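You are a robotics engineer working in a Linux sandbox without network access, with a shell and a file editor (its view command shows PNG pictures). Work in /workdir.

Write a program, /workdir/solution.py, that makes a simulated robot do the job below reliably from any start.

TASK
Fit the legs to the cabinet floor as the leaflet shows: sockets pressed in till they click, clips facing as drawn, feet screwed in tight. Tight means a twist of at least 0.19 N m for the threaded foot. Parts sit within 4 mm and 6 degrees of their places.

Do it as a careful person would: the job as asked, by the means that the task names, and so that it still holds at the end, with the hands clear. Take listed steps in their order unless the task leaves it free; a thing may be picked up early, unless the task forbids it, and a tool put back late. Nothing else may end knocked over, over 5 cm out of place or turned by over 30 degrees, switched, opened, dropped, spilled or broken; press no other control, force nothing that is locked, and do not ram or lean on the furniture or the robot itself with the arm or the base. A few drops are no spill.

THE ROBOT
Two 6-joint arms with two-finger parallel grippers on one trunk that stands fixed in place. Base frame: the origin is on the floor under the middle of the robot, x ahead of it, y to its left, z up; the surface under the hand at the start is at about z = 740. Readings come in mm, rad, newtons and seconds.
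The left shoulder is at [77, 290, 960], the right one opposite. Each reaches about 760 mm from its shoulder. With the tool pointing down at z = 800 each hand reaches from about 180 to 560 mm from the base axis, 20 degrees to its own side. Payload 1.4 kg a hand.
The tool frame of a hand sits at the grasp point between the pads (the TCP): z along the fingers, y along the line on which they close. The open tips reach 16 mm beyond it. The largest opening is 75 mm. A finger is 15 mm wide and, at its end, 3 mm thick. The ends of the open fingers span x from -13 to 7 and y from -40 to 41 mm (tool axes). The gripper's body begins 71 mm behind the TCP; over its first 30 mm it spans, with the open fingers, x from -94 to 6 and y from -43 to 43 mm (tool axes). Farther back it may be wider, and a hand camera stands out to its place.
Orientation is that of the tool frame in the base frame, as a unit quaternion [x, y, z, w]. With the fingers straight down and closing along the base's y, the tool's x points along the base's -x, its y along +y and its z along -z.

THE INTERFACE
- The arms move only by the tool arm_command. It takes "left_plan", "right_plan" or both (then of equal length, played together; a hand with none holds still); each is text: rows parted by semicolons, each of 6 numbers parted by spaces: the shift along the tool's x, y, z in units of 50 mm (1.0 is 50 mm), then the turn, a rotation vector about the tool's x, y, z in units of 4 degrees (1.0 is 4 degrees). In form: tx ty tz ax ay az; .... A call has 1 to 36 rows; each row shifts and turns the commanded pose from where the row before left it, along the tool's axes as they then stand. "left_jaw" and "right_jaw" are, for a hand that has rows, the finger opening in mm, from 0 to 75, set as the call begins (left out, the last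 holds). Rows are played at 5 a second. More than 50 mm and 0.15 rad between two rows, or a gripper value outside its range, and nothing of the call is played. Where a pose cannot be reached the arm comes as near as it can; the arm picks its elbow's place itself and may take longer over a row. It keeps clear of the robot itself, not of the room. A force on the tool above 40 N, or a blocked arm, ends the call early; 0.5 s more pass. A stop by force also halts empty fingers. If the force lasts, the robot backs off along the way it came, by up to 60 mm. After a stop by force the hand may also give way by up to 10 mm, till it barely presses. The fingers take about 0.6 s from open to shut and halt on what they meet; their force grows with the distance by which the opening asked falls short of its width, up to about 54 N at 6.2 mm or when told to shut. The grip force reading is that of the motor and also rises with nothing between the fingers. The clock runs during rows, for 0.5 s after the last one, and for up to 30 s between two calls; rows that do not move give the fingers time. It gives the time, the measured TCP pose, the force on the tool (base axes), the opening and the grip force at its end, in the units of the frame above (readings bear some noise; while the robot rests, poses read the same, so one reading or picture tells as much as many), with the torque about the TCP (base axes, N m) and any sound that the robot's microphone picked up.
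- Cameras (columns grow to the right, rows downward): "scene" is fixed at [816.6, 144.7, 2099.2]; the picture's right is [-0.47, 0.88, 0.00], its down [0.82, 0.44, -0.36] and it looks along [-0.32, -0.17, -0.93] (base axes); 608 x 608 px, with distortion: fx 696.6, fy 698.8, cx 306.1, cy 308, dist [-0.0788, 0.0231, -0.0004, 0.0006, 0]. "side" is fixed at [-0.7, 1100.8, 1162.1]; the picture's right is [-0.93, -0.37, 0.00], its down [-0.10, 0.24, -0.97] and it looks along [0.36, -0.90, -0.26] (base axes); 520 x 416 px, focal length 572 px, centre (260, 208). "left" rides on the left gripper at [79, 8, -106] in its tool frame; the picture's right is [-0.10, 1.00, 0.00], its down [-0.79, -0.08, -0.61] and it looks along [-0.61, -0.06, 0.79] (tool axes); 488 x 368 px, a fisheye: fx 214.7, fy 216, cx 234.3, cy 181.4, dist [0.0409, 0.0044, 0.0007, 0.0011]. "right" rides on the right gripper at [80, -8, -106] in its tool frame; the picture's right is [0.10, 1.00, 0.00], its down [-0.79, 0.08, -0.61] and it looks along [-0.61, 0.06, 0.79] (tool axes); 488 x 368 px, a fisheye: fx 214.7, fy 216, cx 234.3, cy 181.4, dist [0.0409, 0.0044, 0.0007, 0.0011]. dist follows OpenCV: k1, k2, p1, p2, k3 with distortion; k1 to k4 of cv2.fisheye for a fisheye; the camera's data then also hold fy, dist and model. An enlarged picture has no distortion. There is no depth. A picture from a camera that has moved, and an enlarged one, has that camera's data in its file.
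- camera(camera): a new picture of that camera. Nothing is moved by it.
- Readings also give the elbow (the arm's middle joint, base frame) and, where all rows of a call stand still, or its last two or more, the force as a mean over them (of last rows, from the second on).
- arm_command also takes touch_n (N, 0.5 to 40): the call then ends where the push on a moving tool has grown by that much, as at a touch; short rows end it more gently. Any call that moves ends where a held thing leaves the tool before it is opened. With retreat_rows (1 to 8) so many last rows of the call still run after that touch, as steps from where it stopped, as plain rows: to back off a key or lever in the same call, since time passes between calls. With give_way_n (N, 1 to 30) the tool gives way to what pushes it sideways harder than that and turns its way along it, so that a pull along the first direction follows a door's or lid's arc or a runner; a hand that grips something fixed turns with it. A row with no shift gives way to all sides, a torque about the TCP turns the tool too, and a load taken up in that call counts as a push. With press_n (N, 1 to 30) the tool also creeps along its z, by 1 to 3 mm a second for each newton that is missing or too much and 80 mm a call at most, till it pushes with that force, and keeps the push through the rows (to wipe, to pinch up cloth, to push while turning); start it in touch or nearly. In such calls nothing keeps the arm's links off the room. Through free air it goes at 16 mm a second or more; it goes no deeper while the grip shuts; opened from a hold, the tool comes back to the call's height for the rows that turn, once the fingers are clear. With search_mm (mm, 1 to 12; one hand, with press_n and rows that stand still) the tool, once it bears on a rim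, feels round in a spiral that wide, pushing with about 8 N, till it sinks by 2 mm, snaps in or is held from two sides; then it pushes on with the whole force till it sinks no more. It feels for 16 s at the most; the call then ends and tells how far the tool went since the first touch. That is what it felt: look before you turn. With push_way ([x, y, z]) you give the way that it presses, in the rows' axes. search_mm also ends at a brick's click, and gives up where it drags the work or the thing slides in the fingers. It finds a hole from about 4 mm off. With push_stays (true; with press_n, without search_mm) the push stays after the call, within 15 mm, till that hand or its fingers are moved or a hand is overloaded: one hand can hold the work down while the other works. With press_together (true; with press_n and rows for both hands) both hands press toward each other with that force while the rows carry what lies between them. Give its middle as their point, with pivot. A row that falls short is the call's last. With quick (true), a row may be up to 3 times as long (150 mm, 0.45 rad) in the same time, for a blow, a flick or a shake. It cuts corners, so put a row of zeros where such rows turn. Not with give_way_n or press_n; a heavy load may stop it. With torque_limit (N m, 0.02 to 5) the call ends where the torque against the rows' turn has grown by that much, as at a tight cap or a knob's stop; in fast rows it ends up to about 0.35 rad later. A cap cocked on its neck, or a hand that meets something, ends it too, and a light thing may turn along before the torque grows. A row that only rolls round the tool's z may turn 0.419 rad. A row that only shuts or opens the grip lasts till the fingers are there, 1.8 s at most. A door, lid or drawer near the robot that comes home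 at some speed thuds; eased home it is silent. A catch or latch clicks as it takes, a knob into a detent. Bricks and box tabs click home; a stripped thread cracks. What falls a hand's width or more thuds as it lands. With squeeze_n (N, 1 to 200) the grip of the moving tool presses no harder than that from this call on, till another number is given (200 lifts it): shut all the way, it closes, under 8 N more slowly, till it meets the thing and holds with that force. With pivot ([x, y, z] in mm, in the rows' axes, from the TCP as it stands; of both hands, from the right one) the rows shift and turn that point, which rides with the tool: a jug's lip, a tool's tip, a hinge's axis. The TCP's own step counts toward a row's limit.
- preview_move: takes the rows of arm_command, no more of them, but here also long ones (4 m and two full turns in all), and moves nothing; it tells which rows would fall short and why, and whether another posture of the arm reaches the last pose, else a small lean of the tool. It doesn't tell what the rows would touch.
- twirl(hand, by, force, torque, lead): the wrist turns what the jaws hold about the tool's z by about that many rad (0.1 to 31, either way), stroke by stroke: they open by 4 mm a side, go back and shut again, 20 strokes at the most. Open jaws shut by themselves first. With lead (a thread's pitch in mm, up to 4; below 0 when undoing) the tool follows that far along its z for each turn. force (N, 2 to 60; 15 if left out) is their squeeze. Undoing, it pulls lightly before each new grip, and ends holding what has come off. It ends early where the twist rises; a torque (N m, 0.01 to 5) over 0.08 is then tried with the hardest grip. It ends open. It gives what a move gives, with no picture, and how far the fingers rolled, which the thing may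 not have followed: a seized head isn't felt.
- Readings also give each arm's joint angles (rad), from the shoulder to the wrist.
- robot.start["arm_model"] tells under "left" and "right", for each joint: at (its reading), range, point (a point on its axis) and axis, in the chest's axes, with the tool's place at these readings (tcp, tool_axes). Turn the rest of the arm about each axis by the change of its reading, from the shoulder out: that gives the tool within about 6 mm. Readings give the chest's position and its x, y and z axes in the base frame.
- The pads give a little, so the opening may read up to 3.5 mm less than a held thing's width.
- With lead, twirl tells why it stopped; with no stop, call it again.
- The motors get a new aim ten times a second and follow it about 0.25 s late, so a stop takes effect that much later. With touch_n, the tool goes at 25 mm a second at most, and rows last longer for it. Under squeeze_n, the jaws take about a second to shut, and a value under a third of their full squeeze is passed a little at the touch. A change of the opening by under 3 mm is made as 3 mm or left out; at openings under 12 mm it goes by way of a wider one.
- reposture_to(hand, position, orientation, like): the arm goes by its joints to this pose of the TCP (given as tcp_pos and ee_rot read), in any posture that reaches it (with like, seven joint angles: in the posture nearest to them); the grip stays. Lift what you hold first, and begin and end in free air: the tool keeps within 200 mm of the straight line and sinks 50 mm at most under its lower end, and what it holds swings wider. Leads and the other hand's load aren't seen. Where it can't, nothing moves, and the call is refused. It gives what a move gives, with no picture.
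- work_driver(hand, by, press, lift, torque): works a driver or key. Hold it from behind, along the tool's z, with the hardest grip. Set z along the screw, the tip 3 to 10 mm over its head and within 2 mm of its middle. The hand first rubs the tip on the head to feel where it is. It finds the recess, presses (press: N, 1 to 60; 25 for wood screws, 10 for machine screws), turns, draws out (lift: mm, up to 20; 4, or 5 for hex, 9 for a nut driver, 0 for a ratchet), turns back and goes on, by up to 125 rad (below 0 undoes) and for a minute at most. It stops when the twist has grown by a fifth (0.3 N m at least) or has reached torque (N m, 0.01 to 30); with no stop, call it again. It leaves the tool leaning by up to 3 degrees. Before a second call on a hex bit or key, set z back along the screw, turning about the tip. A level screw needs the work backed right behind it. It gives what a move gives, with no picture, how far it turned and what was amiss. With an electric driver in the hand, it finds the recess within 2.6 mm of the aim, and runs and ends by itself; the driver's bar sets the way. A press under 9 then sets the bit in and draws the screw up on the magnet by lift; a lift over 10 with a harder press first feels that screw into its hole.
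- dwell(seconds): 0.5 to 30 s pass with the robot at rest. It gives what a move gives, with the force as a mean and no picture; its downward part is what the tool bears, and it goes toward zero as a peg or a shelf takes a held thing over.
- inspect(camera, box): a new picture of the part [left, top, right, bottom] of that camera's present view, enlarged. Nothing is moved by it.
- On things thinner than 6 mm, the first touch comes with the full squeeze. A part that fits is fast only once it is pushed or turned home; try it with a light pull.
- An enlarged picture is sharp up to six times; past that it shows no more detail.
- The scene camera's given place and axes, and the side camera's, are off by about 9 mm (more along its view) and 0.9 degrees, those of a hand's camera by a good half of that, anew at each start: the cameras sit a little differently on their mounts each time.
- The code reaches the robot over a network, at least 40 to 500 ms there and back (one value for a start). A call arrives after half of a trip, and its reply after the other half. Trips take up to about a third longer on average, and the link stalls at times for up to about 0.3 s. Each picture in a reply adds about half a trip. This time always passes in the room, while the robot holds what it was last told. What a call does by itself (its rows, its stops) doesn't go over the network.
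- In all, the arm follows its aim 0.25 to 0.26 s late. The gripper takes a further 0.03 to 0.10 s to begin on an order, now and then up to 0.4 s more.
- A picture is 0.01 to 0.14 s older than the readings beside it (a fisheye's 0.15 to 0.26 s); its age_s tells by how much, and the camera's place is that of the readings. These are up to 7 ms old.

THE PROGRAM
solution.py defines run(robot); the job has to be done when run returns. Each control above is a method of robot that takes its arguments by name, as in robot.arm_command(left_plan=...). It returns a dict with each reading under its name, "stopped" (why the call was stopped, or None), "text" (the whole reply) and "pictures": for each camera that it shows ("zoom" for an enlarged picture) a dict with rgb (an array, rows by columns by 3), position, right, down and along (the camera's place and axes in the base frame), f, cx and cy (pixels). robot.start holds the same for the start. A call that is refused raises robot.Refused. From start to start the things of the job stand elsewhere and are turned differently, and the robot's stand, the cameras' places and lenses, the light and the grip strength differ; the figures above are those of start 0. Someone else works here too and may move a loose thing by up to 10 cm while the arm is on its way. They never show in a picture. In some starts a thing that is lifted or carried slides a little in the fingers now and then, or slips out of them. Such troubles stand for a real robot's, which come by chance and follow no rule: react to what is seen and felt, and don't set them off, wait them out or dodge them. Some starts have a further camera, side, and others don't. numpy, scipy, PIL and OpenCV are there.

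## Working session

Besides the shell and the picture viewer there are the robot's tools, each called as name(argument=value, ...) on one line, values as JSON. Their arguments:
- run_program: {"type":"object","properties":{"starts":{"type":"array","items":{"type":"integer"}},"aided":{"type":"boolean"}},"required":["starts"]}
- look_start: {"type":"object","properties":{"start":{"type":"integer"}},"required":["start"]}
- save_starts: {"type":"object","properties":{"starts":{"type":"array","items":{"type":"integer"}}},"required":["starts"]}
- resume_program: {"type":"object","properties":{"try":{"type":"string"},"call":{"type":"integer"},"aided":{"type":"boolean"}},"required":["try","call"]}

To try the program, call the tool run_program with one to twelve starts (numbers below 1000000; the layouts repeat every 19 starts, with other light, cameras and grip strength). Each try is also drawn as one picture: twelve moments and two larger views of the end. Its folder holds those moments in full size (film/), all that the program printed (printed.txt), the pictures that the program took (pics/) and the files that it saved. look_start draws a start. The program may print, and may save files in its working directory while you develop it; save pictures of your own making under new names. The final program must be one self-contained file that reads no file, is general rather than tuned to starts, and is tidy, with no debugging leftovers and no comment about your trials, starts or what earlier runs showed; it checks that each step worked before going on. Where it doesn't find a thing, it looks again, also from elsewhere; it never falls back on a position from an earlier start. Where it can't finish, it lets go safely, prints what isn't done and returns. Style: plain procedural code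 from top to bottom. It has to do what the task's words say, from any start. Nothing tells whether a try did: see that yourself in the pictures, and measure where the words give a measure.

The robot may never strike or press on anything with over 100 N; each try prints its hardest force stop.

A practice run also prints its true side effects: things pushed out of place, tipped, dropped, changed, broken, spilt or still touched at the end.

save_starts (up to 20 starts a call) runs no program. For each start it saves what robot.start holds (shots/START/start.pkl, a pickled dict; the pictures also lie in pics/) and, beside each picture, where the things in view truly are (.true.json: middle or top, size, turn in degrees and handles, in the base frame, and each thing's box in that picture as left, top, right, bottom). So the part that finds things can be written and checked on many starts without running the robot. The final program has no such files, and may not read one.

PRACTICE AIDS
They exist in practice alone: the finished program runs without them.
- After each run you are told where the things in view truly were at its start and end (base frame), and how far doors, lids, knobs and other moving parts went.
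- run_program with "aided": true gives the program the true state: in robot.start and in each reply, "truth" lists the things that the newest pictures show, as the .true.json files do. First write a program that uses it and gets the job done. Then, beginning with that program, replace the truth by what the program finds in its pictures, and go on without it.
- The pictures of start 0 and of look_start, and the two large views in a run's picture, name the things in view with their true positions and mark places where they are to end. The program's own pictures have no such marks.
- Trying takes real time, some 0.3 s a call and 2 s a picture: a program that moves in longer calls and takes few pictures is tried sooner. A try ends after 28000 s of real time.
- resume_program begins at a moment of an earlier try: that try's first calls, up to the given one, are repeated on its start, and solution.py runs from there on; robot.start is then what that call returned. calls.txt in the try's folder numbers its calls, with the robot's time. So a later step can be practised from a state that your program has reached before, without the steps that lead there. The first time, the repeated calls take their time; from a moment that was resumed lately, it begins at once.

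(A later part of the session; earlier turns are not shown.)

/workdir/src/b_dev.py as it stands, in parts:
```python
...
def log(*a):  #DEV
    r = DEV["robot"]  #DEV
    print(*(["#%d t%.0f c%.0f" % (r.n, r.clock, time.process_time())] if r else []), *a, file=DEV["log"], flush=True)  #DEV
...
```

```bash
cd /workdir && grep -n "SETUP" runs/057_start*/log.txt | cut -c1-150; grep -n -A45 "SETUP" runs/057_start165/log.txt | cut -c1-150
```

```text
runs/057_start152/log.txt:240:#257 t538 c47 SETUP push 23 pitch 25 rel 0 tilt 0 sock 0 0
runs/057_start154/log.txt:241:#247 t526 c39 SETUP push 25 pitch 20 rel 0 tilt 0 sock 0 0
runs/057_start156/log.txt:173:#194 t391 c27 SETUP push 36 pitch 15 rel 0 tilt 0 sock 0 0
runs/057_start159/log.txt:188:#210 t438 c18 SETUP push 25 pitch 25 rel 0 tilt 0 sock 0 0
runs/057_start163/log.txt:171:#197 t390 c32 SETUP push 28 pitch 20 rel 0 tilt 0 sock 0 0
runs/057_start164/log.txt:220:#226 t465 c57 SETUP push 20 pitch 30 rel 0 tilt 0 sock 0 0
runs/057_start165/log.txt:191:#216 t401 c35 SETUP push 17 pitch 35 rel 0 tilt 0 sock 0 0
runs/057_start168/log.txt:180:#201 t393 c22 SETUP push 23 pitch 25 rel 0 tilt 0 sock 0 0
runs/057_start170/log.txt:158:#177 t374 c24 SETUP push 36 pitch 0 rel 0 tilt 0 sock 0 0
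runs/057_start187/log.txt:182:#212 t383 c16 SETUP push 21 pitch 30 rel 0 tilt 0 sock 0 0
191:#216 t401 c35 SETUP push 17 pitch 35 rel 0 tilt 0 sock 0 0
192-#216 t401 c35 LADDER out 44 1 base 0.0
193-#220 t409 c35 STOP stopped in row 10 (left hand): the arm was blocked; the commanded pose is now the measured one []
194-#221 t409 c35  RUNG lean 0 side 0 tw -0.01 -0.04 Fz 5 rel 10 tilt 2 sock 0 0 ): the arm was blocked; the comm
195-#228 t420 c35 STOP stopped in row 10 (left hand): the arm was blocked; the commanded pose is now the measured one []
196-#229 t420 c35  RUNG lean 5.3 side 0 tw -0.01 -0.16 Fz 8 rel 19 tilt 5 sock 0 0 ): the arm was blocked; the comm
197-#236 t431 c35 STOP stopped in row 10 (left hand): the arm was blocked; the commanded pose is now the measured one []
198-#237 t431 c35  RUNG lean 5.3 side 2 tw -0.03 -0.28 Fz 8 rel 21 tilt 6 sock 0 0 ): the arm was blocked; the comm
199-#244 t442 c35 STOP stopped in row 10 (left hand): the arm was blocked; the commanded pose is now the measured one []
200-#245 t442 c35  RUNG lean 5.3 side 4 tw -0.01 -0.23 Fz 8 rel 25 tilt 6 sock 0 0 ): the arm was blocked; the comm
201-#252 t454 c35 STOP stopped in row 10 (left hand): the arm was blocked; the commanded pose is now the measured one []
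202-#253 t454 c35  RUNG lean 5.3 side 6 tw -0.08 -0.22 Fz 8 rel 26 tilt 6 sock 0 0 ): the arm was blocked; the comm
203-#257 t456 c35  FREE rel 26 tilt 0 sock 0 0
204-#261 t463 c35 STOP stopped in row 3 (left hand): the arm was blocked; the commanded pose is now the measured one []
205-#262 t463 c35  UNDO lean 5.3 side 4 tw 0.06 0.17 Fz 6 rel 26 tilt 5 sock 0 0 : the arm was blocked; the comma
206-#268 t472 c35 STOP stopped in row 6 (left hand): the arm was blocked; the commanded pose is now the measured one []
207-#269 t472 c35  UNDO lean 5.3 side 5 tw 0.01 0.01 Fz 3 rel 26 tilt 5 sock 0 0 LEANSTOP
208-#276 t481 c35 STOP stopped in row 3 (left hand): the arm was blocked; the commanded pose is now the measured one []
209-#277 t481 c35  UNDO lean 5.3 side 6 tw 0.05 0.02 Fz 7 rel 4 tilt 6 sock 1 0 : the arm was blocked; the comma
210-#284 t491 c35 STOP stopped in row 3 (left hand): the arm was blocked; the commanded pose is now the measured one []
211-#285 t491 c35  UNDO lean 5.3 side 7 tw 0.07 0.04 Fz 7 rel -22 tilt 6 sock 0 0 : the arm was blocked; the comma
212-#293 t500 c35  BASE lean 0 side 0 tw -0.02 0.11 Fz 13 rel 1 tilt 0 sock 0 0 
213-#296 t503 c35 LADDER in 130 0 base 1.0
214-#301 t510 c35  RUNG lean 0 side 0 tw -0.07 0.14 Fz 16 rel 3 tilt 1 sock 0 0 
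215-#308 t520 c35 STOP stopped in row 2 (left hand): the arm was blocked; the commanded pose is now the measured one []
216-#309 t520 c35  RUNG lean 5.3 side 0 tw -0.09 -0.13 Fz 4 rel 11 tilt 5 sock 0 0 : the arm was blocked; the comma
217-#316 t530 c35 STOP stopped in row 2 (left hand): the arm was blocked; the commanded pose is now the measured one []
218-#317 t530 c35  RUNG lean 5.3 side 2 tw -0.08 -0.19 Fz 3 rel 16 tilt 5 sock 0 0 : the arm was blocked; the comma
219-#323 t539 c35 STOP stopped in row 5 (left hand): the arm was blocked; the commanded pose is now the measured one []
220-#324 t539 c35  RUNG lean 5.3 side 4 tw -0.14 -0.14 Fz 2 rel 16 tilt 6 sock 1 0 LEANSTOP
221-#330 t547 c35 STOP stopped in row 6 (left hand): the arm was blocked; the commanded pose is now the measured one []
222-#331 t547 c35  RUNG lean 5.3 side 6 tw -0.10 -0.10 Fz 3 rel 16 tilt 6 sock 1 0 LEANSTOP
223-#335 t550 c35  FREE rel 16 tilt 0 sock 1 0
224-#338 t555 c35 push 16 l [ 81.9 161.6 880.1] F [1.15, -1.32, 19.96] Q [0.15, 0.23, 0.0] w 54.0  
225-#339 t557 c35 STOP stopped in row 4 (left hand): the arm was blocked; the commanded pose is now the measured one []
226-#339 t557 c35 push 28 l [ 85.1 160.4 886.8] F [0.03, -0.64, 26.86] Q [0.22, 0.21, 0.04] w 54.0 : the arm was blocked; the commanded pose is now th
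227-#343 t559 c35  PRESSED rel 16 tilt 0 sock 0 0
228-#347 t566 c35 STOP stopped in row 3 (left hand): the arm was blocked; the commanded pose is now the measured one []
229-#348 t566 c35  UNDO lean 5.3 side 4 tw 0.03 0.19 Fz 7 rel 16 tilt 5 sock 0 0 : the arm was blocked; the comma
230-#354 t575 c35 STOP stopped in row 6 (left hand): the arm was blocked; the commanded pose is now the measured one []
231-#355 t575 c35  UNDO lean 5.3 side 5 tw -0.02 -0.02 Fz 4 rel 16 tilt 6 sock 0 0 LEANSTOP
232-#362 t584 c35 STOP stopped in row 3 (left hand): the arm was blocked; the commanded pose is now the measured one []
233-#363 t584 c35  UNDO lean 5.3 side 6 tw 0.05 -0.10 Fz 6 rel -9 tilt 6 sock 1 0 : the arm was blocked; the comma
234-#371 t594 c35  BASE lean 0 side 0 tw -0.04 0.11 Fz 13 rel 1 tilt 1 sock 0 0 
235-#374 t597 c35 LADDER out 44 1 base 1.0
236-#378 t605 c35 STOP stopped in row 10 (left hand): the arm was blocked; the commanded pose is now the measured one []
```

```bash
cd /workdir && cat > an58.py <<'E'
import re,glob,sys
rows=[]
for f in sorted(glob.glob('runs/057_start*/log.txt')):
    s=f.split('start')[1][:3];cur=None;P=None
    for l in open(f):
        m=re.search(r'SETUP push (\d+) pitch (\d+)',l)
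        if m: P=(int(m[1]),int(m[2]))
        m=re.search(r'LADDER (\w+) (\d+) (\d) base (\S+)',l)
        if m: cur=dict(s=s,P=P,way=m[1],speed=int(m[2]),pulse=int(m[3]),base=float(m[4]),r=[],free=None,extra='');rows.append(cur)
        m=re.search(r'RUNG lean (\S+) side (\d+) tw (\S+) (\S+) Fz (\S+) rel (\S+) tilt (\d+) sock (\d+) (\S+)(.*)',l)
        if m and cur:
            n=m[10];fl='L' if 'LEANSTOP' in n else 'B' if 'blocked' in n else 'o' if 'letoff' in n else 'F' if n.strip() else ' '
            cur['r'].append((int(m[6]),fl,int(m[8]),int(m[9]),float(m[3]),float(m[4]),int(m[7]),float(m[5])))
        m=re.search(r'FREE rel (\S+) tilt (\d+) sock (\d+) (\S+)',l)
        if m and cur: cur['free']=tuple(map(int,m.groups()))
        if 'SETBACK' in l and cur: cur['extra']+=' SB'
if __name__=='__main__':
  for key in sorted({(r['s']) for r in rows},key=lambda s:[r['P'] for r in rows if r['s']==s][0]):
    R=[r for r in rows if r['s']==key]
    print(key,R[0]['P'])
    for r in sorted(R,key=lambda r:(r['way'],r['speed'],r['pulse'])):
        print('  %-3s %3d p%d b%3d |'%(r['way'],r['speed'],r['pulse'],r['base']),' '.join('%3d%s%s'%(x[0],x[1],'' if x[2]==0 else 's%d'%x[2]) for x in r['r']),'|',r['free'] and r['free'][2:],r['extra'])
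E
python3 an58.py
```

```text
165 (17, 35)
  cw   25 p1 b 21 |  21B  22B  21B  22B  22B | (0, 0) 
  cw  130 p1 b  1 |  11B  11B  12B  14B  13B | (0, 0) 
  in   25 p0 b  1 |   3   14B  17B  16L  17Ls1 | (1, 0) 
  in   44 p0 b 22 |  22   23B  22Bs1  22Ls1  22Ls1 | (1, 0) 
  in   44 p1 b  1 |  10B  21B  26B  25L  26Ls1 | (1, 0) 
  in  130 p0 b  1 |   3   11B  16B  16Ls1  16Ls1 | (1, 0) 
  out  25 p1 b  0 |  10Bs1  16B  17B  21B  22Bs1 | (0, 0) 
  out  44 p0 b  1 |   2   13   13   14   14  | (0, 0) 
  out  44 p1 b  0 |  10B  19B  21B  25B  26B | (0, 0) 
  out  44 p1 b  1 |  11B  14B  17B  22B  24B | (0, 0) 
164 (20, 30)
  ccw  25 p0 b 28 |  28   28   28   28   28  | (0, 0) 
  ccw 130 p0 b 28 |  28   27   28   29   29  | (0, 0) 
  cw  130 p0 b  0 |  10   10   11   13   15  | (0, 0) 
  cw  130 p1 b 19 |  19B  19B  19B  21B  30B | (0, 0) 
  in   44 p0 b 14 |  14   18   20B  21L  21L | (0, 0) 
  in  130 p0 b 28 |  28   28   28B  28L  28L | (0, 0) 
  out  25 p1 b 28 |  28B  30B  31B  30B  30Bs1 | (1, 0) 
  out 130 p0 b  9 |   8   19   20   20   21  | (0, 0) 
  out 130 p0 b  8 |   9   20   20   21   21  | (0, 0) 
187 (21, 30)
  ccw  44 p1 b 12 |  12B  14B  18B  20B  22B | (0, 0) 
  ccw 130 p0 b  0 |   3    9    9   12   11  | (0, 0) 
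  ccw 130 p1 b 21 |  21B  21B  21B  23B  23Bs1 | (1, 0) 
  cw   44 p1 b 19 |  19B  19B  19B  19B  20B | (0, 0) 
  cw  130 p0 b 19 |  19   19   19   19   19  | (0, 0) 
  in   25 p0 b 21 |  21   20   20B  20L  21L | (0, 0) 
  in   25 p1 b 22 |  22B  21B  21B  21L  21L | (0, 0) 
  in   25 p1 b 22 |  21B  21B  21B  21L  21L | (0, 0) 
  out  25 p1 b  1 |   6B  16B  17B  19B  21Bs1 | (1, 0) 
168 (23, 25)
  ccw  25 p0 b 14 |  13   16   16   16 s1  19 s1 | (1, 0) 
  ccw 130 p0 b 19 |  18   19   19   18 s1  18 s1 | (1, 0) 
  cw   25 p0 b -2 |   0    5    5    6    9  | (0, 0) 
  cw  130 p0 b 19 |  19   19   19   19   18  | (0, 0) 
  cw  130 p1 b -2 |   5B   8B   8B  11B  11B | (0, 0) 
  in   44 p0 b 18 |  19   18   18   18B  18Ls1 | (0, 0) 
  in  130 p0 b  0 |   1    8    9    9B   9L | (0, 0) 
  out  25 p0 b -2 |   0    9   10   12   13  | (0, 0) 
  out  44 p0 b -3 |   1    9   12   12   12  | (0, 0) 
  out  44 p1 b -2 |   4B  14B  14B  14B  13B | (0, 0) 
152 (23, 25)
  ccw  25 p0 b 23 |  23   23   23   23   23 s1 | (0, 0) 
  ccw  25 p1 b  0 |   7B  16B  23B  23Bs1  23Bs1 | (1, 0) 
  ccw  44 p0 b  2 |   2   16   23   23 s1  23 s1 | (1, 0) 
  cw   25 p1 b  0 |   6B  11B  11B  13B  14B | (0, 0) 
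  cw   44 p1 b  1 |   6B   9B  10B  14B  14B | (0, 0) 
  cw  130 p1 b 20 |  20B  19B  19B  20B  19B | (0, 0) 
  out  25 p0 b 19 |  19   20   20   20   20  | (0, 0) 
  out  25 p1 b  0 |   6B  14B  15B  16B  17B | (0, 0) 
  out  44 p1 b  1 |   6B  14B  18B  22B  22B | (0, 0) 
154 (25, 20)
  ccw  25 p0 b 19 |  19   19   20   19   19  | (0, 0)  SB
  ccw  25 p0 b 19 |  | None  SB
  ccw  25 p1 b 19 |  | None  SB
  ccw  25 p1 b 19 |  | None  SB
  ccw  44 p0 b 19 |  | None  SB
  ccw  44 p0 b 19 |  | None  SB
  ccw  44 p1 b 19 |  | None  SB
  ccw  44 p1 b 19 |  | None  SB
  ccw 130 p0 b 19 |  | None  SB
  ccw 130 p0 b 19 |  | None  SB
  ccw 130 p1 b 19 |  | None  SB
  ccw 130 p1 b 19 |  | None  SB
  cw   25 p0 b 19 |  | None  SB
  cw   25 p0 b 19 |  | None  SB
  cw   25 p1 b 19 |  | None  SB
  cw   25 p1 b 19 |  | None  SB
  cw   44 p0 b  0 |   3   12   15   19   19  | (0, 0) 
  cw   44 p0 b 19 |  | None  SB
  cw   44 p1 b 19 |  | None  SB
  cw   44 p1 b 19 |  | None  SB
  cw  130 p0 b 19 |  | None  SB
  cw  130 p0 b 19 |  | None  SB
  cw  130 p1 b 19 |  | None  SB
  in   25 p0 b 20 |  19   19   19 s1  19   19Bs1 | (1, 0) 
  in   25 p0 b 19 |  | None  SB
  in   25 p1 b 19 |  | None  SB
  in   25 p1 b 19 |  | None  SB
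  in   44 p1 b 19 |  | None  SB
  in   44 p1 b 19 |  | None  SB
  in  130 p0 b 19 |  | None  SB
  in  130 p0 b 19 |  | None  SB
  in  130 p1 b 19 |  | None  SB
  in  130 p1 b 19 |  | None  SB
  out  25 p0 b 19 |  | None  SB
  out  25 p0 b 19 |  | None  SB
  out  25 p1 b 19 |  | None  SB
  out  44 p0 b 19 |  | None  SB
  out  44 p0 b 19 |  | None  SB
  out  44 p1 b 19 |  | None  SB
  out  44 p1 b 19 |  | None  SB
  out 130 p0 b 19 |  | None  SB
  out 130 p0 b 19 |  | None  SB
  out 130 p1 b 19 |  | None  SB
159 (25, 25)
  ccw  25 p0 b  0 |   6   10   10   11   15  | (0, 0) 
  ccw  44 p1 b  1 |   7B  16B  16B  22B  23Bs1 | (1, 0) 
  cw   44 p0 b  2 |   5   11   12   11   14  | (0, 0) 
  cw  130 p0 b  2 |   6   10   11   10   15  | (0, 0) 
  cw  130 p1 b  1 |   8B  14B  14B  22B  23B | (0, 0) 
  cw  130 p1 b  1 |   7B  13B  12B  15B  17B | (0, 0) 
  in  130 p0 b  1 |   5    8   11   12   12B | (0, 0) 
  in  130 p1 b  8 |   8B  10B  10B  12B  12B | (0, 0) 
  in  130 p1 b 15 |  16B  15B  15B  16B  15L | (0, 0) 
  out  44 p0 b -1 |   5    9    9    8   12 s1 | (0, 0) 
  out 130 p0 b  1 |   5    6 s1   6    7 s1  10 s1 | (0, 0) 
163 (28, 20)
  ccw  25 p0 b 20 |  | None  SB
  ccw  25 p0 b 20 |  | None  SB
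  ccw  25 p1 b 20 |  | None  SB
  ccw  44 p0 b 20 |  | None  SB
  ccw  44 p0 b 20 |  | None  SB
  ccw  44 p1 b 20 |  | None  SB
  ccw  44 p1 b 20 |  | None  SB
  ccw 130 p0 b 20 |  | None  SB
  ccw 130 p0 b 20 |  | None  SB
  ccw 130 p1 b 20 |  | None  SB
  ccw 130 p1 b 20 |  | None  SB
  cw   25 p0 b  0 |   4    9   10   13   14  | (0, 0) 
  cw   25 p0 b 20 |  | None  SB
  cw   25 p1 b 20 |  | None  SB
  cw   25 p1 b 20 |  | None  SB
  cw   44 p0 b 20 |  | None  SB
  cw   44 p0 b 20 |  | None  SB
  cw   44 p1 b 20 |  | None  SB
  cw   44 p1 b 20 |  | None  SB
  cw  130 p0 b 20 |  | None  SB
  cw  130 p0 b 20 |  | None  SB
  cw  130 p1 b 20 |  | None  SB
  cw  130 p1 b 20 |  | None  SB
  in   25 p0 b 20 |  | None  SB
  in   25 p1 b 20 |  | None  SB
  in   44 p0 b 20 |  | None  SB
  in   44 p0 b 20 |  | None  SB
  in   44 p1 b 20 |  | None  SB
  in  130 p0 b 20 |  | None  SB
  in  130 p0 b 20 |  | None  SB
  in  130 p1 b 20 |  | None  SB
  out  25 p0 b 11 |  11   15   16   16   20  | (0, 0) 
  out  25 p0 b 20 |  | None  SB
  out  25 p1 b 20 |  | None  SB
  out  25 p1 b 20 |  | None  SB
  out  44 p0 b 21 |  21   21   21   20   21  | (0, 0) 
  out  44 p0 b 20 |  | None  SB
  out  44 p1 b 20 |  | None  SB
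  out 130 p0 b 21 |  21   20   21   21   21  | (0, 0)  SB
  out 130 p0 b 20 |  | None  SB
  out 130 p1 b 20 |  | None  SB
  out 130 p1 b 20 |  | None  SB
170 (36, 0)
  ccw  25 p0 b 22 |  21   22   22 s2  22 s2  21 s3 | (2, -1) 
  ccw  25 p0 b 22 |  22   22   22   22   21 s1 | (0, 0) 
  ccw  44 p0 b 19 |  20   21   21 s2  22 s2  22 s3 | (2, 0) 
  ccw 130 p0 b -1 |   5   16   21   21   22 s1 | (0, 0) 
  cw   25 p0 b 22 |  21   22   22   21   21  | (0, 0) 
  cw  130 p0 b 21 |  21   21   22   21   21  | (0, 0) 
  in   44 p0 b 16 |  16   16   20   22 s1  21  | (0, 0) 
  out  25 p0 b 21 |  22   21   21   21   21  | (0, 0) 
  out  44 p0 b  0 |   6   15   21   22   22  | (0, 0) 
156 (36, 15)
  ccw  25 p0 b 13 |  | None  SB
  ccw  25 p0 b 13 |  | None  SB
  ccw  44 p0 b 13 |  | None  SB
  ccw  44 p0 b 13 |  | None  SB
  ccw 130 p0 b  0 |   0L   1L  12B  13L  13B | (0, 0) 
  ccw 130 p0 b 13 |  | None  SB
  cw   25 p0 b 13 |  | None  SB
  cw   25 p0 b 13 |  | None  SB
  cw   44 p0 b 13 |  13o  13L  12L  13L  13L | (0, 0) 
  cw   44 p0 b 13 |  13o  13L  13L  13L  13L | (0, 0) 
  cw  130 p0 b 13 |  | None  SB
  cw  130 p0 b 13 |  | None  SB
  in   25 p0 b 13 |  | None  SB
  in   25 p0 b 13 |  | None  SB
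  in   44 p0 b 13 |  | None  SB
  in   44 p0 b 13 |  | None  SB
  in  130 p0 b 13 |  13L  13  | None  SB
  in  130 p0 b 13 |  | None  SB
  out  25 p0 b 13 |  | None  SB
  out  25 p0 b 13 |  | None  SB
  out  44 p0 b 13 |  | None  SB
  out  44 p0 b 13 |  | None  SB
  out 130 p0 b 13 |  | None  SB
  out 130 p0 b 13 |  | None  SB
```

```bash
cd /workdir && for s in 154 163 156; do echo == $s; grep -B14 -m1 "SETBACK" runs/057_start$s/log.txt | cut -c1-170; done
```

```text
== 154
#112 t206 c21    truth DONE tube [ 84. 160. 826.] est-truth [1.  0.  0.5] tilt 0/0.0 yaw -52.0 [774.0, 879.0]
#112 t206 c21 CHECKPOINT 112 done 15
#113 t206 c21   floor (-0.1 0.1 0.0 | 0.0 0.0 0.0) 332 337 [0.08 0.08]
#113 t206 c22   plan 7.1
#113 t206 c22 MOVE ('foot', (85.0, 160.0), 0, 0) left [ 28. 425. 774.] pitch 20 w 55.4 
#115 t212 c22   look 118/124 (1.2 -0.1 -0.5 | 0.0 -0.2 -0.1) (0.4 -0.0 -0.3 | 0.0 -0.0 -0.1)
#115 t212 c22   refit (-0.0 0.2 0.0 | -0.0 -0.0 0.0) 0.69
#115 t212 c22    truth refit foot [ 28. 425. 774.] est-truth [-0.3  0.2  0. ] tilt 0/0.0 yaw -76.0 [752.0, 796.0]
#117 t215 c22   look 85/89 (0.9 0.7 -0.3 | 0.0 -0.4 -0.1) (-0.2 0.4 -0.2 | -0.0 -0.1 0.0)
#117 t215 c22   refit (-0.4 -0.2 0.1 | 0.0 -0.0 0.0) 0.67
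#117 t215 c22    truth refit foot [ 28. 425. 774.] est-truth [-0.7  0.1  0.1] tilt 0/0.0 yaw -76.0 [752.0, 796.0]
#118 t218 c22   settle 0.0 [-1.  5.  1.  4.  3. -5.]
#119 t220 c22 down -2.0 l [ 24.9 426.2 789.1] F [-0.03, -0.47, 2.25] Q [-0.02, 0.08, -0.02] w 72.0  
#121 t222 c22 shut l [ 24.8 426.5 789. ] F [-0.23, -0.9, 1.78] Q [-0.04, 0.1, 0.04] w 0.0  
#121 t222 c22 SETBACK a foot isn't rightly between the fingers 
== 163
#453 t753 c33  RUNG lean 5.3 side 0 tw 0.08 0.29 Fz 26 rel 20 tilt 6 sock 0 0 
#461 t765 c33  RUNG lean 5.3 side 2 tw 0.03 0.32 Fz 26 rel 21 tilt 6 sock 0 0 
#469 t776 c33  RUNG lean 5.3 side 4 tw -0.03 0.38 Fz 26 rel 21 tilt 6 sock 0 0 
#477 t787 c33  RUNG lean 5.3 side 6 tw -0.03 0.39 Fz 26 rel 21 tilt 6 sock 0 0 
#481 t791 c33  FREE rel 21 tilt 0 sock 0 0
#485 t797 c33 STOP stopped in row 2 (right hand): the arm was blocked; the commanded pose is now the measured one []
#486 t797 c33  UNDO lean 5.3 side 4 tw -0.12 0.20 Fz 5 rel 20 tilt 6 sock 0 0 ): the arm was blocked; the comm
#493 t808 c33 STOP stopped in row 2 (right hand): the arm was blocked; the commanded pose is now the measured one []
#494 t808 c33  UNDO lean 5.3 side 5 tw 0.01 0.13 Fz 6 rel 21 tilt 5 sock 0 0 ): the arm was blocked; the comm
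#501 t819 c33 STOP stopped in row 2 (right hand): the arm was blocked; the commanded pose is now the measured one []
#502 t819 c33  UNDO lean 5.3 side 6 tw 0.11 0.12 Fz 6 rel 21 tilt 4 sock 0 0 ): the arm was blocked; the comm
#510 t829 c33  UNDO lean 5.3 side 7 tw -0.01 -0.36 Fz 30 rel 20 tilt 6 sock 0 0 
#511 t831 c33 LET OFF [5.2, 0.7, 2.5]
#514 t834 c33 HEARD ['heard: thud']
#516 t838 c33 SETBACK a foot isn't rightly between the fingers
== 156
#383 t637 c27 STOP stopped in row 6 (right hand): the arm was blocked; the commanded pose is now the measured one []
#384 t637 c27  UNDO lean 5.3 side 4 tw 0.03 0.03 Fz 6 rel 13 tilt 4 sock 0 0 LEANSTOP
#391 t647 c27 STOP stopped in row 2 (right hand): the arm was blocked; the commanded pose is now the measured one []
#392 t647 c27  UNDO lean 5.3 side 5 tw -0.01 0.09 Fz 5 rel 13 tilt 4 sock 0 0 ): the arm was blocked; the comm
#398 t656 c27 STOP stopped in row 6 (right hand): the arm was blocked; the commanded pose is now the measured one []
#399 t656 c28  UNDO lean 5.3 side 6 tw -0.03 -0.03 Fz 5 rel 13 tilt 3 sock 0 0 LEANSTOP
#405 t665 c28 STOP stopped in row 5 (right hand): the arm was blocked; the commanded pose is now the measured one []
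#406 t665 c28  UNDO lean 5.3 side 7 tw 0.03 0.03 Fz 8 rel 13 tilt 8 sock 2 -1 LEANSTOP
#414 t676 c28  BASE lean 0 side 0 tw 0.01 0.18 Fz 18 rel 13 tilt 2 sock 1 0 
#417 t680 c28 LADDER in 130 0 base 13.0
#420 t686 c28 STOP stopped in row 3 (right hand): the arm was blocked; the commanded pose is now the measured one []
#421 t686 c28  RUNG lean 0 side 0 tw 0.03 0.03 Fz 5 rel 13 tilt 1 sock 0 0 LEANSTOP
#429 t696 c28  RUNG lean 5.3 side 0 tw 0.05 0.25 Fz 32 rel 13 tilt 2 sock 0 0 
#430 t697 c28 LET OFF [-7.1, -3.1, -2.5]
#435 t705 c28 SETBACK a foot isn't rightly between the fingers
```

```bash
cd /workdir && cat src/f_arm.py src/g_move.py
```

```text
ROW = np.r_[[50.0] * 3, [np.radians(4)] * 3]
STIFFNESS = np.array([80.0, 80.0, 80.0, 10.0, 10.0, 10.0])
# How far friction keeps each joint behind its aim, going up and going down, and how much more for each N m that it bears.
LAG = np.array([[7.5, 6.5, 14, 10, 10, 10], [5.5, 6.5, 17, 16, 10, 9]]) / 1000
LOADED_LAG = np.array([0, 0.0018, 0, 0, 0, 0])
# What may part the true hand from its readings: the stand's place, each joint's zero, sag and play, the camera's seat.
DOUBTS = np.r_[25, 25, 4, 0.002, 0.002, 0.015, [0.04] * 6, 0, 0.002, 0.002, 0.006, 0.006, 0, [0.003] * 6, 1, 1, 1.5, [0.007] * 3]

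def make_arm(robot, hand, stand):
    chain = read_chain(robot.start, hand)
    mount = np.linalg.inv(chain["tool"]) @ view_of(robot.start["pictures"][hand])["T"]
    return {"robot": robot, "hand": hand, "side": 1 if hand == "left" else -1, "chain": chain, "stand": stand,
            "given mount": mount, "mount": mount, "errors": np.zeros(len(DOUBTS)), "sights": [], "rest": np.eye(4),
            "q": chain["at"].copy(), "goal": None, "aim": None, "way": np.zeros(6), "lag": LAG.copy(),
            "jaw": 75.0, "width": 75.0, "held": None, "grip": np.eye(4), "clicked": False, "shy": 0.0}

def order(arm, control, **settings):
    """Calls one of the robot's controls and keeps this arm's readings."""
    reply = getattr(arm["robot"], control)(**settings)
    hand, chain = arm["hand"], arm["chain"]
    q = np.array(reply[hand + "_joint angles"])[chain["used"]]
    T, J = forward(chain, q)
    miss = np.r_[reply[hand + "_tcp_pos"] - T[:3, 3], turn_of(Rot.from_quat(reply[hand + "_ee_rot"]).as_matrix() @ T[:3, :3].T)]
    weight = np.r_[[20.0] * 3, [1500.0] * 3]
    arm["q"] = q + np.linalg.lstsq(np.vstack([J * weight[:, None], 2000 * np.eye(6)]), np.r_[miss * weight, np.zeros(6)], rcond=None)[0]
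    arm["width"] = reply[hand + "_gripper_width"]
    arm["clicked"] |= "snap" in reply["text"]
    arm["reply"] = reply  #DEV
    return reply

def weight_torques(chain, q):
    """About each joint, the torque of the arm's own weight, roughly, in N m."""
    T, axes, points = skeleton(chain, q)
    lumps = np.concatenate([points[..., 2:, :], moved(T, [[-35, 0, -90]])], -2)
    borne = np.array([1.2, 0.7, 0.3, 0.3, 0.7]) * (np.arange(2, 7) > np.arange(6)[:, None])
    lever = borne @ lumps - borne.sum(1)[:, None] * points
    return 9.8e-3 * np.sum(np.cross(UP, lever) * axes, -1)

def bend(arm, q, way):
    e = arm["errors"]
    return e[6:12] + e[12:18] * weight_torques(arm["chain"], q) + e[18:24] * way

def true_pose(arm, q=None, way=None):
    """Where the tool truly is in the floor's frame, by default at the last readings."""
    q, way = (arm["q"], arm["way"]) if q is None else (q, 0 if way is None else way)
    e = arm["errors"]
    T = skeleton(arm["chain"], q + bend(arm, q, way))[0]
    return arm["stand"] @ nudge(e[:6]) @ T @ nudge(e[24:]) @ arm["rest"]

def joints_for(arm, T, way=0):
    """The joint readings at which the tool truly has the pose T."""
    e = arm["errors"]
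    bent = inverse(arm["chain"], np.linalg.inv(arm["stand"] @ nudge(e[:6])) @ T @ np.linalg.inv(nudge(e[24:]) @ arm["rest"]))
    return bent - bend(arm, bent - e[6:12], way)

def learn_errors(arm):
    """Fits the arm's errors to all the poses that its camera has given."""
    q, way, seen, weight = (np.array(v) for v in zip(*arm["sights"]))
    torques = weight_torques(arm["chain"], q)
    arm["rest"] = np.eye(4)
    for _ in range(3):
        e = arm["errors"]
        T, J = forward(arm["chain"], q + bend(arm, q, way))
        shifts = np.broadcast_to(np.eye(3), (len(q), 3, 3))
        stand = np.block([[shifts, np.cross(T[:, None, :3, 3], shifts)], [0 * shifts, shifts]])
        stand[:, :3, 3:] = np.swapaxes(np.cross(shifts, T[:, None, :3, 3]), 1, 2)
        A = np.concatenate([stand, J, J * torques[:, None], J * way[:, None]], 2)
        back = np.swapaxes(T[:, :3, :3], 1, 2)
        A = np.concatenate([np.concatenate([back @ A[:, :3], back @ A[:, 3:]], 1), np.broadcast_to(np.eye(6), J.shape)], 2)
        A = weight @ A * DOUBTS
        miss = (weight @ gap(true_pose(arm, q, way), seen)[..., None])[..., 0]
        z = e / np.maximum(DOUBTS, 1e-9)
        d = np.zeros(len(z))
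        trust = np.ones(len(q))
        for _ in range(3):
            W = A * trust[:, None, None]
            d = np.linalg.solve(np.einsum("nij,nik->jk", W, A) + np.eye(len(z)), np.einsum("nij,ni->j", W, miss) - z)
            trust = 1 / (1 + np.sum((miss - A @ d) ** 2, 1) / 12)
        arm["errors"] = e + d * DOUBTS
    miss = gap(true_pose(arm, q[-1], way[-1]), seen[-1])
    W = weight[-1].T @ weight[-1] * trust[-1] ** 0.5
    arm["rest"] = nudge(np.linalg.solve(W + np.diag(1 / np.r_[[0.9] * 3, [0.003] * 3] ** 2), W @ miss))

def as_plan(rows):
    return "; ".join(" ".join("%.6f" % v for v in row / ROW) for row in rows)

def anchor(arm):
    """Makes the commanded pose known again, where the arm stands, after a call that has left it somewhere else."""
    if arm["aim"] is None:
        chain = arm["chain"]
        q = np.clip(arm["q"], chain["range"][:, 0] + 0.01, chain["range"][:, 1] - 0.01)
        T = skeleton(chain, q)[0]
        like = np.zeros(7)
        like[chain["used"]] = q
        try:
            order(arm, "reposture_to", hand=arm["hand"], position=T[:3, 3].tolist(),
                  orientation=Rot.from_matrix(T[:3, :3]).as_quat().tolist(), like=like.tolist())
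        except arm["robot"].Refused as why:
            print("The arm goes on from where it stands:", why)
            log("REFUSED", why)  #DEV
        arm["aim"] = arm["goal"] = q

def spaced(arm, Q, step):
    """Joint angles on straight ways through Q, with the tool going about `step` mm at most between two."""
    out = []
    for a, b in zip(Q, Q[1:]):
        T = skeleton(arm["chain"], np.linspace(a, b, 9))[0]
        d = gap(T[:-1], T[1:])
        length = 8 * max(np.linalg.norm(d[:, :3], axis=1).max(), 310 * np.linalg.norm(d[:, 3:], axis=1).max())
        out.extend(np.linspace(a, b, int(length / step) + 2)[1:])
    return np.array(out)

def play(arm, Q, step=36, wait=0, jaw=None, push=(0, 0, 0), twist=(0, 0, 0), **settings):
    """Moves through the joint angles Q, leading each joint by its friction and by its share of a push and a twist."""
    anchor(arm)
    chain, hand = arm["chain"], arm["hand"]
    path = spaced(arm, [arm["goal"], *Q], step)
    aims, way = [], arm["way"]
    for a, b, torques in zip([arm["goal"], *path], path, weight_torques(chain, path)):
        way = np.where(np.abs(b - a) > 0.0008, np.sign(b - a), way)
        aims.append(b + way * (np.where(way > 0, *arm["lag"]) + LOADED_LAG * np.abs(torques)))
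    load = np.r_[np.asarray(push) @ arm["stand"][:3, :3] / 1000, np.asarray(twist) @ arm["stand"][:3, :3]]
    aims = np.array(aims) + load @ forward(chain, path)[1] / STIFFNESS
    aims = np.clip(aims, chain["range"][:, 0] + 0.004, chain["range"][:, 1] - 0.004)
    aims = np.vstack([arm["aim"], spaced(arm, [arm["aim"], *aims], max(step, 44)), np.repeat(aims[-1:], wait, 0)])
    poses = skeleton(chain, aims)[0]
    rows = gap(poses[:-1], poses[1:])
    if step > 44:
        settings["quick"] = True
    if jaw is not None:
        arm["jaw"] = settings[hand + "_jaw"] = float(jaw)
    for first in range(0, len(rows), 36):
        reply = order(arm, "arm_command", **{hand + "_plan": as_plan(rows[first:first + 36])}, **settings)
        if reply["stopped"] or "out of reach" in reply["text"]:
            arm["aim"] = None
            if "robot's body" in reply["text"]:
                arm["shy"], arm["way"] = arm["shy"] + 4, 0 * way
            log("STOP", reply["stopped"], notes(reply))  #DEV
            return reply
    arm["goal"], arm["aim"], arm["way"] = path[-1], aims[-1], way
    # A robot that has let off a hard push by itself is no longer commanded to where the rows have led.
    if push[2] < -15 and reply[hand + "_wrist_force"][2] < -0.3 * push[2]:
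        arm["aim"] = None
        log("LET OFF", reply[hand + "_wrist_force"])  #DEV
    return reply

def stay(arm, rows=1, jaw=None, **settings):
    """Holds the commanded pose, while the fingers or a push do their work."""
    if jaw is not None:
        arm["jaw"] = settings[arm["hand"] + "_jaw"] = float(jaw)
    return order(arm, "arm_command", **{arm["hand"] + "_plan": as_plan(np.zeros((rows, 6)))}, **settings)

def line(arm, B):
    """Joint angles that take the tool straight to the pose B from where it is meant to be."""
    anchor(arm)
    A = true_pose(arm, arm["goal"], arm["way"])
    onward = joints_for(arm, B, arm["way"]) - arm["goal"]
    d = gap(A, B)
    t = np.linspace(0, 1, int(max(np.linalg.norm(d[:3]) / 15, np.linalg.norm(d[3:]) / 0.08)) + 2)[1:, None]
    return joints_for(arm, A @ nudge(t * d), np.where(np.abs(onward) > 0.004, np.sign(onward), arm["way"]))

def settle(arm, T, then=-UP, point=(0, 0, 0), within=1.0, tries=4, run_up=10):
    """Brings the tool to T with every joint coming the way that it goes on in; gives how far `point` is off sideways."""
    q = joints_for(arm, T)
    onward = joints_for(arm, frame(p=run_up * then) @ T) - q
    way = np.where(np.abs(onward) > 1e-4 * run_up, np.sign(onward), np.where(arm["way"] < 0, -1, 1))
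    q = joints_for(arm, T, way)
    back = q - way * np.maximum(np.abs(onward), 0.004 + 8e-4 * run_up)
    for _ in range(tries):
        play(arm, [back, back, *np.linspace(back, q, 4)[1:]], wait=4)
        short = (q - arm["q"]) * way
        if np.abs(short).max() > 0.016:
            arm["aim"] = None
        else:
            arm["lag"][(way < 0).astype(int), np.arange(6)] += 0.5 * np.clip(short, -0.008, 0.008)
            arm["lag"] = np.clip(arm["lag"], LAG - 0.006, LAG + 0.009)
        off = moved(true_pose(arm), point) - moved(T, point)
        off = np.linalg.norm(off - then * (off @ then))
        log("  settle %.1f" % off, (short * 1e3).round())  #DEV
        if not within < off < 15:
            break
    return off
```

```bash
cd /workdir && cat src/k_travel.py src/m_handle.py
```

```text
PARKED = np.array([-1.38, 0.25, 1.4, 1.4, 1.57, 0.0])

def check(ok, trouble):
    if not ok:
        raise RuntimeError(trouble)

def go(arm, Q, **settings):
    """Plays a move, and checks that it ran to its end and that what the hand held is still in it."""
    reply = play(arm, Q, **settings)
    if arm["held"] and arm["width"] < arm["held width"] - 5:
        arm["held"]["held"], arm["held"] = False, None
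        check(False, "a part slipped out of the fingers")
    check(arm["aim"] is not None, "a move was stopped")
    return reply

def straight(arm, T, **settings):
    """Goes straight to the pose T. Gives how far the tool stays above it."""
    Q = line(arm, T)
    check(leeway(arm["chain"], Q).min() > -0.02, "a pose is out of reach")
    go(arm, Q, **settings)
    return true_pose(arm)[2, 3] - T[2, 3]

def sink(arm, T, within):
    """Goes straight down to T, and on if friction leaves the tool a little short. Gives how far it stays above."""
    above = straight(arm, T, step=8, wait=3)
    rep(arm, "down %.1f" % above)  #DEV
    if within < above < 12:
        above = straight(arm, raised(T, -0.6 * above), step=4, wait=2) - 0.6 * above
        rep(arm, "down %.1f" % above)  #DEV
    return above

def travel(arm, parts, q, wait=2, jaw=None):
    """Goes to the joint angles q by a clear way. The fingers take their opening before it, or after it if they lack the room."""
    solids = obstacles(arm, parts)
    if jaw is not None and jaw < arm["width"] - 3:
        anchor(arm)
        stay(arm, 3, jaw, squeeze_n=20)
    cramped = jaw is not None and jaw > arm["width"] + 3 and room_for(arm, arm["q"][None], carried(arm, jaw), solids)[0] < 12
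    path = find_path(arm, q, carried(arm, None if cramped else jaw), solids)
    check(path is not None, "there is no clear way for the arm")
    go(arm, path, wait=wait, jaw=None if cramped else jaw)
    if cramped:
        stay(arm, 4, jaw)

def within_reach(arm, T):
    """Joint angles for the pose T, or for that pose tipped outward or drawn in as little as it takes."""
    inward = unit((moved(arm["stand"], arm["chain"]["point"][0]) - T[:3, 3]) * [1, 1, 0])
    tries = sorted((tip + back / 120, tip, back) for tip in np.arange(0, 0.9, 0.07) for back in (0, 30, 60, 100, 150))
    Q = joints_for(arm, np.array([frame(turn(tip * np.cross(UP, inward)) @ T[:3, :3], T[:3, 3] + back * inward) for _, tip, back in tries]))
    return Q[np.minimum(leeway(arm["chain"], Q), 0.1).argmax()]

def park(arms, parts, busy=None):
    for arm in arms:
        if arm is not busy and np.abs(arm["q"] - PARKED).max() > 0.2:
            travel(arm, parts, PARKED, 2)
            arm["aim"] = None

def relieve(arm, push=0):
    """Takes the push off the tool, a hard one in two steps."""
    if push > 25 and arm["aim"] is not None:
        play(arm, [arm["goal"]], push=-0.65 * push * UP)
    anchor(arm)
    play(arm, [arm["goal"]], wait=1)

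def let_go(arm, rise):
    """Opens the fingers where they stand and draws the hand straight up."""
    relieve(arm)
    if arm["held"]:
        arm["held"].update(T=arm["held"].get("goal", true_pose(arm) @ arm["grip"]), held=False)
    arm["held"] = None
    stay(arm, 3, opening_for(arm["width"]))
    straight(arm, raised(true_pose(arm), rise), step=20, wait=2)

SEAT = {"socket": 759.0, "tube": 774.0, "clip": 800.0, "foot": 861.0}
MOUTH = {"socket": FLOOR_Z, "tube": 800.0, "clip": 879.0, "foot": 879.0}
SQUEEZE = {"socket": 200, "tube": 200, "clip": 25, "foot": 200}

def refit(views, parts, part):
    """Measures a loose part anew, trusting one more that has been found at its place again. Gives the shift from its old pose."""
    doubt = [4, 4, 0.7, 0, 0, 0.15] if part.get("rest") else [4, 4, 2, 0.08, 0.08, 0.15]
    if part["kind"] != "clip" and abs(part["T"][2, 2]) > 0.99:
        doubt[5] = 0
    T, share = fit_part(hiding(views, but(parts, part)), part["kind"], part["T"], doubt, (9, 6, 4, 3, 2, 2))
    log("  refit", show(gap(part["T"], T)), "%.2f" % share)  #DEV
    check(share > 0.2 / np.clip(part.get("failures", 1), 1, 2), "a %s isn't seen where it was" % part["kind"])
    shift, part["T"] = T @ np.linalg.inv(part["T"]), T
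    versus(part, "refit")  #DEV
    return shift

def fetch(arm, parts, part, tool, grip):
    """Picks a part up by this grip."""
    kind, width = part["kind"], GRIPS[part["kind"]][grip][1]
    part["failures"] = part.get("failures", 0) + 1
    travel(arm, parts, within_reach(arm, raised(tool, max(915 - tool[2, 3], 80))), 2, opening_for(width))
    views = [look(arm, parts)]
    check_places(views[0], parts)
    tool = refit(views, parts, part) @ tool
    travel(arm, parts, joints_for(arm, raised(tool, 55)), 3)
    views.append(look(arm, parts))
    check_places(views[1], parts)
    tool = refit(views[-1 if part.get("rest") else 0:], parts, part) @ tool
    settle(arm, raised(tool, min(moved(part["T"], np.vstack(SHAPES[kind]))[:, 2].max() - tool[2, 3] + 24, 45)), within=1.5)
    check(sink(arm, tool, 1.5) < 5, "the fingers met something beside a %s" % kind)
    stay(arm, 1, 0, squeeze_n=SQUEEZE[kind])
    stay(arm, 2)
    rep(arm, "shut")  #DEV
    check(-4.5 < arm["width"] - width < 2.5, "a %s isn't rightly between the fingers" % kind)
    arm["grip"] = np.linalg.inv(true_pose(arm)) @ part["T"]
    arm["grip"][1, 3] = np.linalg.inv(GRIPS[kind][grip][0])[1, 3]
    arm["held"], arm["held width"], part["held"] = part, arm["width"], True
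    straight(arm, raised(true_pose(arm), 55), step=12)
    part["failures"] -= 1

def sharpened(zoom):
    """Search widths that suit an enlarged picture, for a fit that is already near."""
    return np.maximum(np.array([4, 2.5, 1.6, 1.1, 1.1]) * zoom["f"][0] / 215, 2)

def fit_held(arm, parts, view):
    """Measures how the part lies in the fingers. Gives whether it is seen there."""
    part, tool, grip = arm["held"], true_pose(arm), arm["grip"]
    kind, others = part["kind"], but(parts, part)
    views, edges = hiding([view], others), part_edges(kind, 1.0)
    doubt = [2.5, 0.6, 2.5, 0.012, 0.07, 0.012, 0.15 if kind == "clip" else 1e-4]
    place = lambda x: tool @ nudge(x[:6]) @ grip @ frame(turn(x[6] * UP))
    starts = [(0, 0, 0, 0)] + [(0, 0, 0, 0.25), (0, 0, 0, -0.25)] * (kind == "clip") + [
        (0, 6, 0, 0), (0, 0, 0.2, 0), (0, 0, -0.2, 0), (6, 0, 0, 0), (-6, 0, 0, 0), (0, 12, 0, 0), (0, 5, 0.4, 0), (0, 5, -0.4, 0)]
    fits = []
    for along, out, tip, spin in starts:
        fits.append(fit_edges(views, edges, place, doubt, (10, 7, 5, 3, 2, 2), [along, 0, out, 0, tip, 0, spin], 0.5))
        if fits[-1][1] > 0.75 * fits[-1][2]:
            break
    x, matched, seen, _ = max(fits, key=lambda fit: fit[1] / (fit[2] + 20))
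    log("  held", show(x[:6]), "%.1f" % np.degrees(x[6]), matched, seen, len(fits))  #DEV
    zoom = close_up(arm, view, moved(place(x), np.vstack(SHAPES[kind])))
    x, matched, seen, _ = fit_edges(hiding([zoom], others), edges, place, doubt, sharpened(zoom), x, 0.7)
    log("  zoom", show(x[:6]), "%.1f" % np.degrees(x[6]), matched, seen, "swell %.1f" % DEV["swell"])  #DEV
    if matched > 0.4 * seen + 10:
        arm["grip"], part["T"] = np.linalg.inv(tool) @ place(x), place(x)
    versus(part, "held")  #DEV
    return matched > 0.4 * seen + 10

def fit_lean(views, parts, tube):
    """Measures how a tube leans in its socket."""
    pivot = frame(p=[*tube["hole"], SEAT["tube"] + 8])
    place = lambda x: pivot @ nudge(np.r_[x[:2], 0, x[2:], 0]) @ frame(p=-8 * UP)
    start = np.r_[0, 0, turn_of(tube["T"][:3, :3])[:2]] if tube["T"][2, 2] < 1 else None
    x, matched, seen, _ = fit_edges(hiding(views, but(parts, tube)), part_edges("tube"), place, [0.6, 0.6, 0.04, 0.04], (8, 5, 3, 2, 2), start, 0.4)
    log("  lean", show(np.r_[x[:2], 0, x[2:], 0]), matched, seen, "top", moved(place(x), [0, 0, 105])[:2] - tube["hole"])  #DEV
    if matched > 0.4 * seen + 10:
        tube["T"] = place(x)
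    versus(tube, "lean")  #DEV

def hand_for(arm, parts, goal, rise, ignored=()):
    """The cost and the hand's pose of the best way to hold the part at the goal, as it lies in the fingers now."""
    grips = [(np.linalg.inv(arm["grip"]), arm["held width"], 0)]
    cost, tools = options(arm, arm["held"]["kind"], goal, obstacles(arm, parts, ignored), rise, grips)
    return cost[0], tools[0]

def show_held(arm, parts, tool):
    """Holds the part near this pose with nothing but the white floor behind it, and measures it there.

    Gives the picture, or None if the part isn't seen in the fingers from two places.
    """
    held = arm["held"]
    shifts = np.array([(x, y, z) for x in range(-120, 151, 15) for y in range(-180, 181, 15) for z in (0, 25, 50)], float)
    poses = frame(p=shifts) @ tool
    eye, corners = moved(poses, arm["mount"][:3, 3]), moved(poses @ arm["grip"], np.vstack(BULK[held["kind"]]))
    sight = unit(corners.mean(1) - eye)
    behind = eye + sight * ((FLOOR_Z - eye[:, 2]) / np.minimum(sight[:, 2], -0.1))[:, None]
    others = np.vstack([moved(p["T"], PART_SKIN[p["kind"]][::6]) for p in but(parts, held)] + [UP])
    spread = (unit(corners - eye[:, None]) @ sight[..., None]).min(1)
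    crowd = ((unit(others - eye[:, None]) @ sight[..., None])[..., 0] > spread - 0.01).sum(1)
    cost = np.maximum(np.abs(behind[:, :2]) - [70, 85], 0).sum(1) + 0.3 * np.linalg.norm(shifts, axis=1) + 6 * np.minimum(crowd, 25)
    Q = joints_for(arm, poses)
    cost[leeway(arm["chain"], Q) < 0.06] = np.inf
    for _ in range(2):
        best = np.argsort(cost)[:min(200, np.isfinite(cost).sum())]
        check(len(best), "a pose is out of reach")
        i = best[np.minimum(room_for(arm, Q[best], carried(arm), obstacles(arm, parts)), 12).argmax()]
        travel(arm, parts, Q[i], 3)
        view = look(arm, parts)
        if fit_held(arm, parts, view):
            return view
        cost += 100 * (np.linalg.norm(shifts - shifts[i], axis=1) < 50)
    return None

def bear_down(arm, T):
    """Pushes straight down toward T, harder step by step, till a click or to just under the arm's force stop."""
    push = force = 0
    for _ in range(5):
        push += min(36 - force, 12 if push else 16)
        force = play(arm, line(arm, T), step=8, wait=2, push=-push * UP)[arm["hand"] + "_wrist_force"][2]
        rep(arm, "push %.0f" % push)  #DEV
        if arm["aim"] is None or force > (22 if arm["clicked"] else 34):
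            break
    relieve(arm, push)

def press_socket(arm, parts, seated, hole):
    """Sets the socket on its hole and, if it is seen to stand in the mouth, presses it home. Gives whether it clicked."""
    arm["clicked"] = False
    above = straight(arm, raised(seated, 5), step=4, wait=2)
    rep(arm, "touch %.1f" % (above + 5))  #DEV
    look(arm, parts)
    versus(arm["held"], "touch", True)  #DEV
    if np.linalg.norm(arm["held"]["T"][:2, 3] - hole) < 1.8:
        bear_down(arm, raised(seated, 2))
        rep(arm, "eased")  #DEV
    return arm["clicked"]

def slide_on(arm, entered, seated):
    """Lowers a part that fits loosely, first a little way and then to its seat. Gives whether it got there."""
    above = straight(arm, entered, step=5, wait=2)
    rep(arm, "enter %.1f" % above)  #DEV
    if above > 6:
        return False
    for push in (0, 8):
        play(arm, line(arm, raised(seated, -3)), step=8, wait=2 + push // 8, push=-push * UP)
        above = true_pose(arm)[2, 3] - seated[2, 3]
        rep(arm, "seat %.1f" % above)  #DEV
        if above < 1.5:
            break
    return above < 3

def rise_over(kind, goal):
    return MOUTH[kind] - goal[2, 3] + 14

def put_in(arms, arm, parts, goal, step):
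    """Fits the held part at its place. Gives whether that worked; if not, the part is still held."""
    part, hole = arm["held"], step[1]
    kind, rise = part["kind"], rise_over(part["kind"], goal)
    leg = [p for p in parts if p.get("hole") == hole]
    tube = next((p for p in leg if p["kind"] == "tube"), None)
    for aside in ((0, 0), (0, 0), (2, 0), (-2, 0), (0, 2), (0, -2)):
        cost, seated = hand_for(arm, parts, goal, rise, leg)
        if not np.isfinite(cost):
            return False
        upright = seated @ arm["grip"]
        views = [show_held(arm, parts, raised(seated, rise + 12))]
        if views[0] is None or not np.isfinite(hand_for(arm, parts, goal, rise, leg)[0]):
            return False
        seated = frame(p=seated[:3, :2] @ aside * [1, 1, 0]) @ upright @ np.linalg.inv(arm["grip"])
        tip = arm["grip"][:3, 3]
        for settled in range(5):
            if tube:
                fit_lean(views[-1:] if kind == "clip" else views, parts, tube)
            lean = moved(tube["T"], HEIGHT["tube"] * UP)[:2] - hole if tube else np.zeros(2)
            mouth = frame(p=[*lean, rise - 14]) @ seated
            if not settled:
                travel(arm, parts, joints_for(arm, raised(mouth, 16)), 0)
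            elif np.linalg.norm((moved(true_pose(arm), tip) - moved(mouth, tip))[:2]) < 0.6 + 0.2 * settled:
                break
            settle(arm, raised(mouth, 5), point=tip, within=0.8 if settled else 1.2)
            views[1:] = [look(arm, parts)]
            versus(part, "hover")  #DEV
        if press_socket(arm, parts, seated, hole) if kind == "socket" else slide_on(arm, raised(mouth, -12), seated):
            versus(dict(part, T=true_pose(arm) @ arm["grip"]), "seated", True)  #DEV
            part.update(step=step, hole=hole, goal=goal, checks=0, rounds=0)
            let_go(arm, max(rise, 40))
            return True
        relieve(arm)
        straight(arm, raised(mouth, 16), step=10)
        follow_floor(arms, parts)
    return False

def letting_go(arm, parts, T):
    """The cost and the hand's pose for letting the held part go in pose T, and how far over it the fingers make that be."""
    for drop in (0, 3, 6, 12, 20):
        cost, tool = hand_for(arm, parts, raised(T, drop), 45)
        if np.isfinite(cost):
            break
    return cost + 5 * drop, tool, drop

def set_down(arm, parts, station):
    """Lets go of the held part in the station's first pose, and measures where it has come to rest, near the second."""
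    part = arm["held"]
    cost, tool, drop = letting_go(arm, parts, station[0])
    check(np.isfinite(cost), "a %s can't be set down" % part["kind"])
    level = tool @ arm["grip"]
    show_held(arm, parts, raised(tool, 45))
    tool = level @ np.linalg.inv(arm["grip"])
    travel(arm, parts, joints_for(arm, raised(tool, 25)), 2)
    look(arm, parts)
    settle(arm, raised(tool, 12), within=3)
    straight(arm, raised(tool, -2), step=4, wait=2)
    rep(arm, "set down")  #DEV
    let_go(arm, 45)
    part.update(T=station[1] @ np.linalg.inv(station[0]) @ raised(level, -drop), rest=True)
    go(arm, [within_reach(arm, raised(true_pose(arm), 50))], wait=2)
    refit([look(arm, parts)], parts, part)
```

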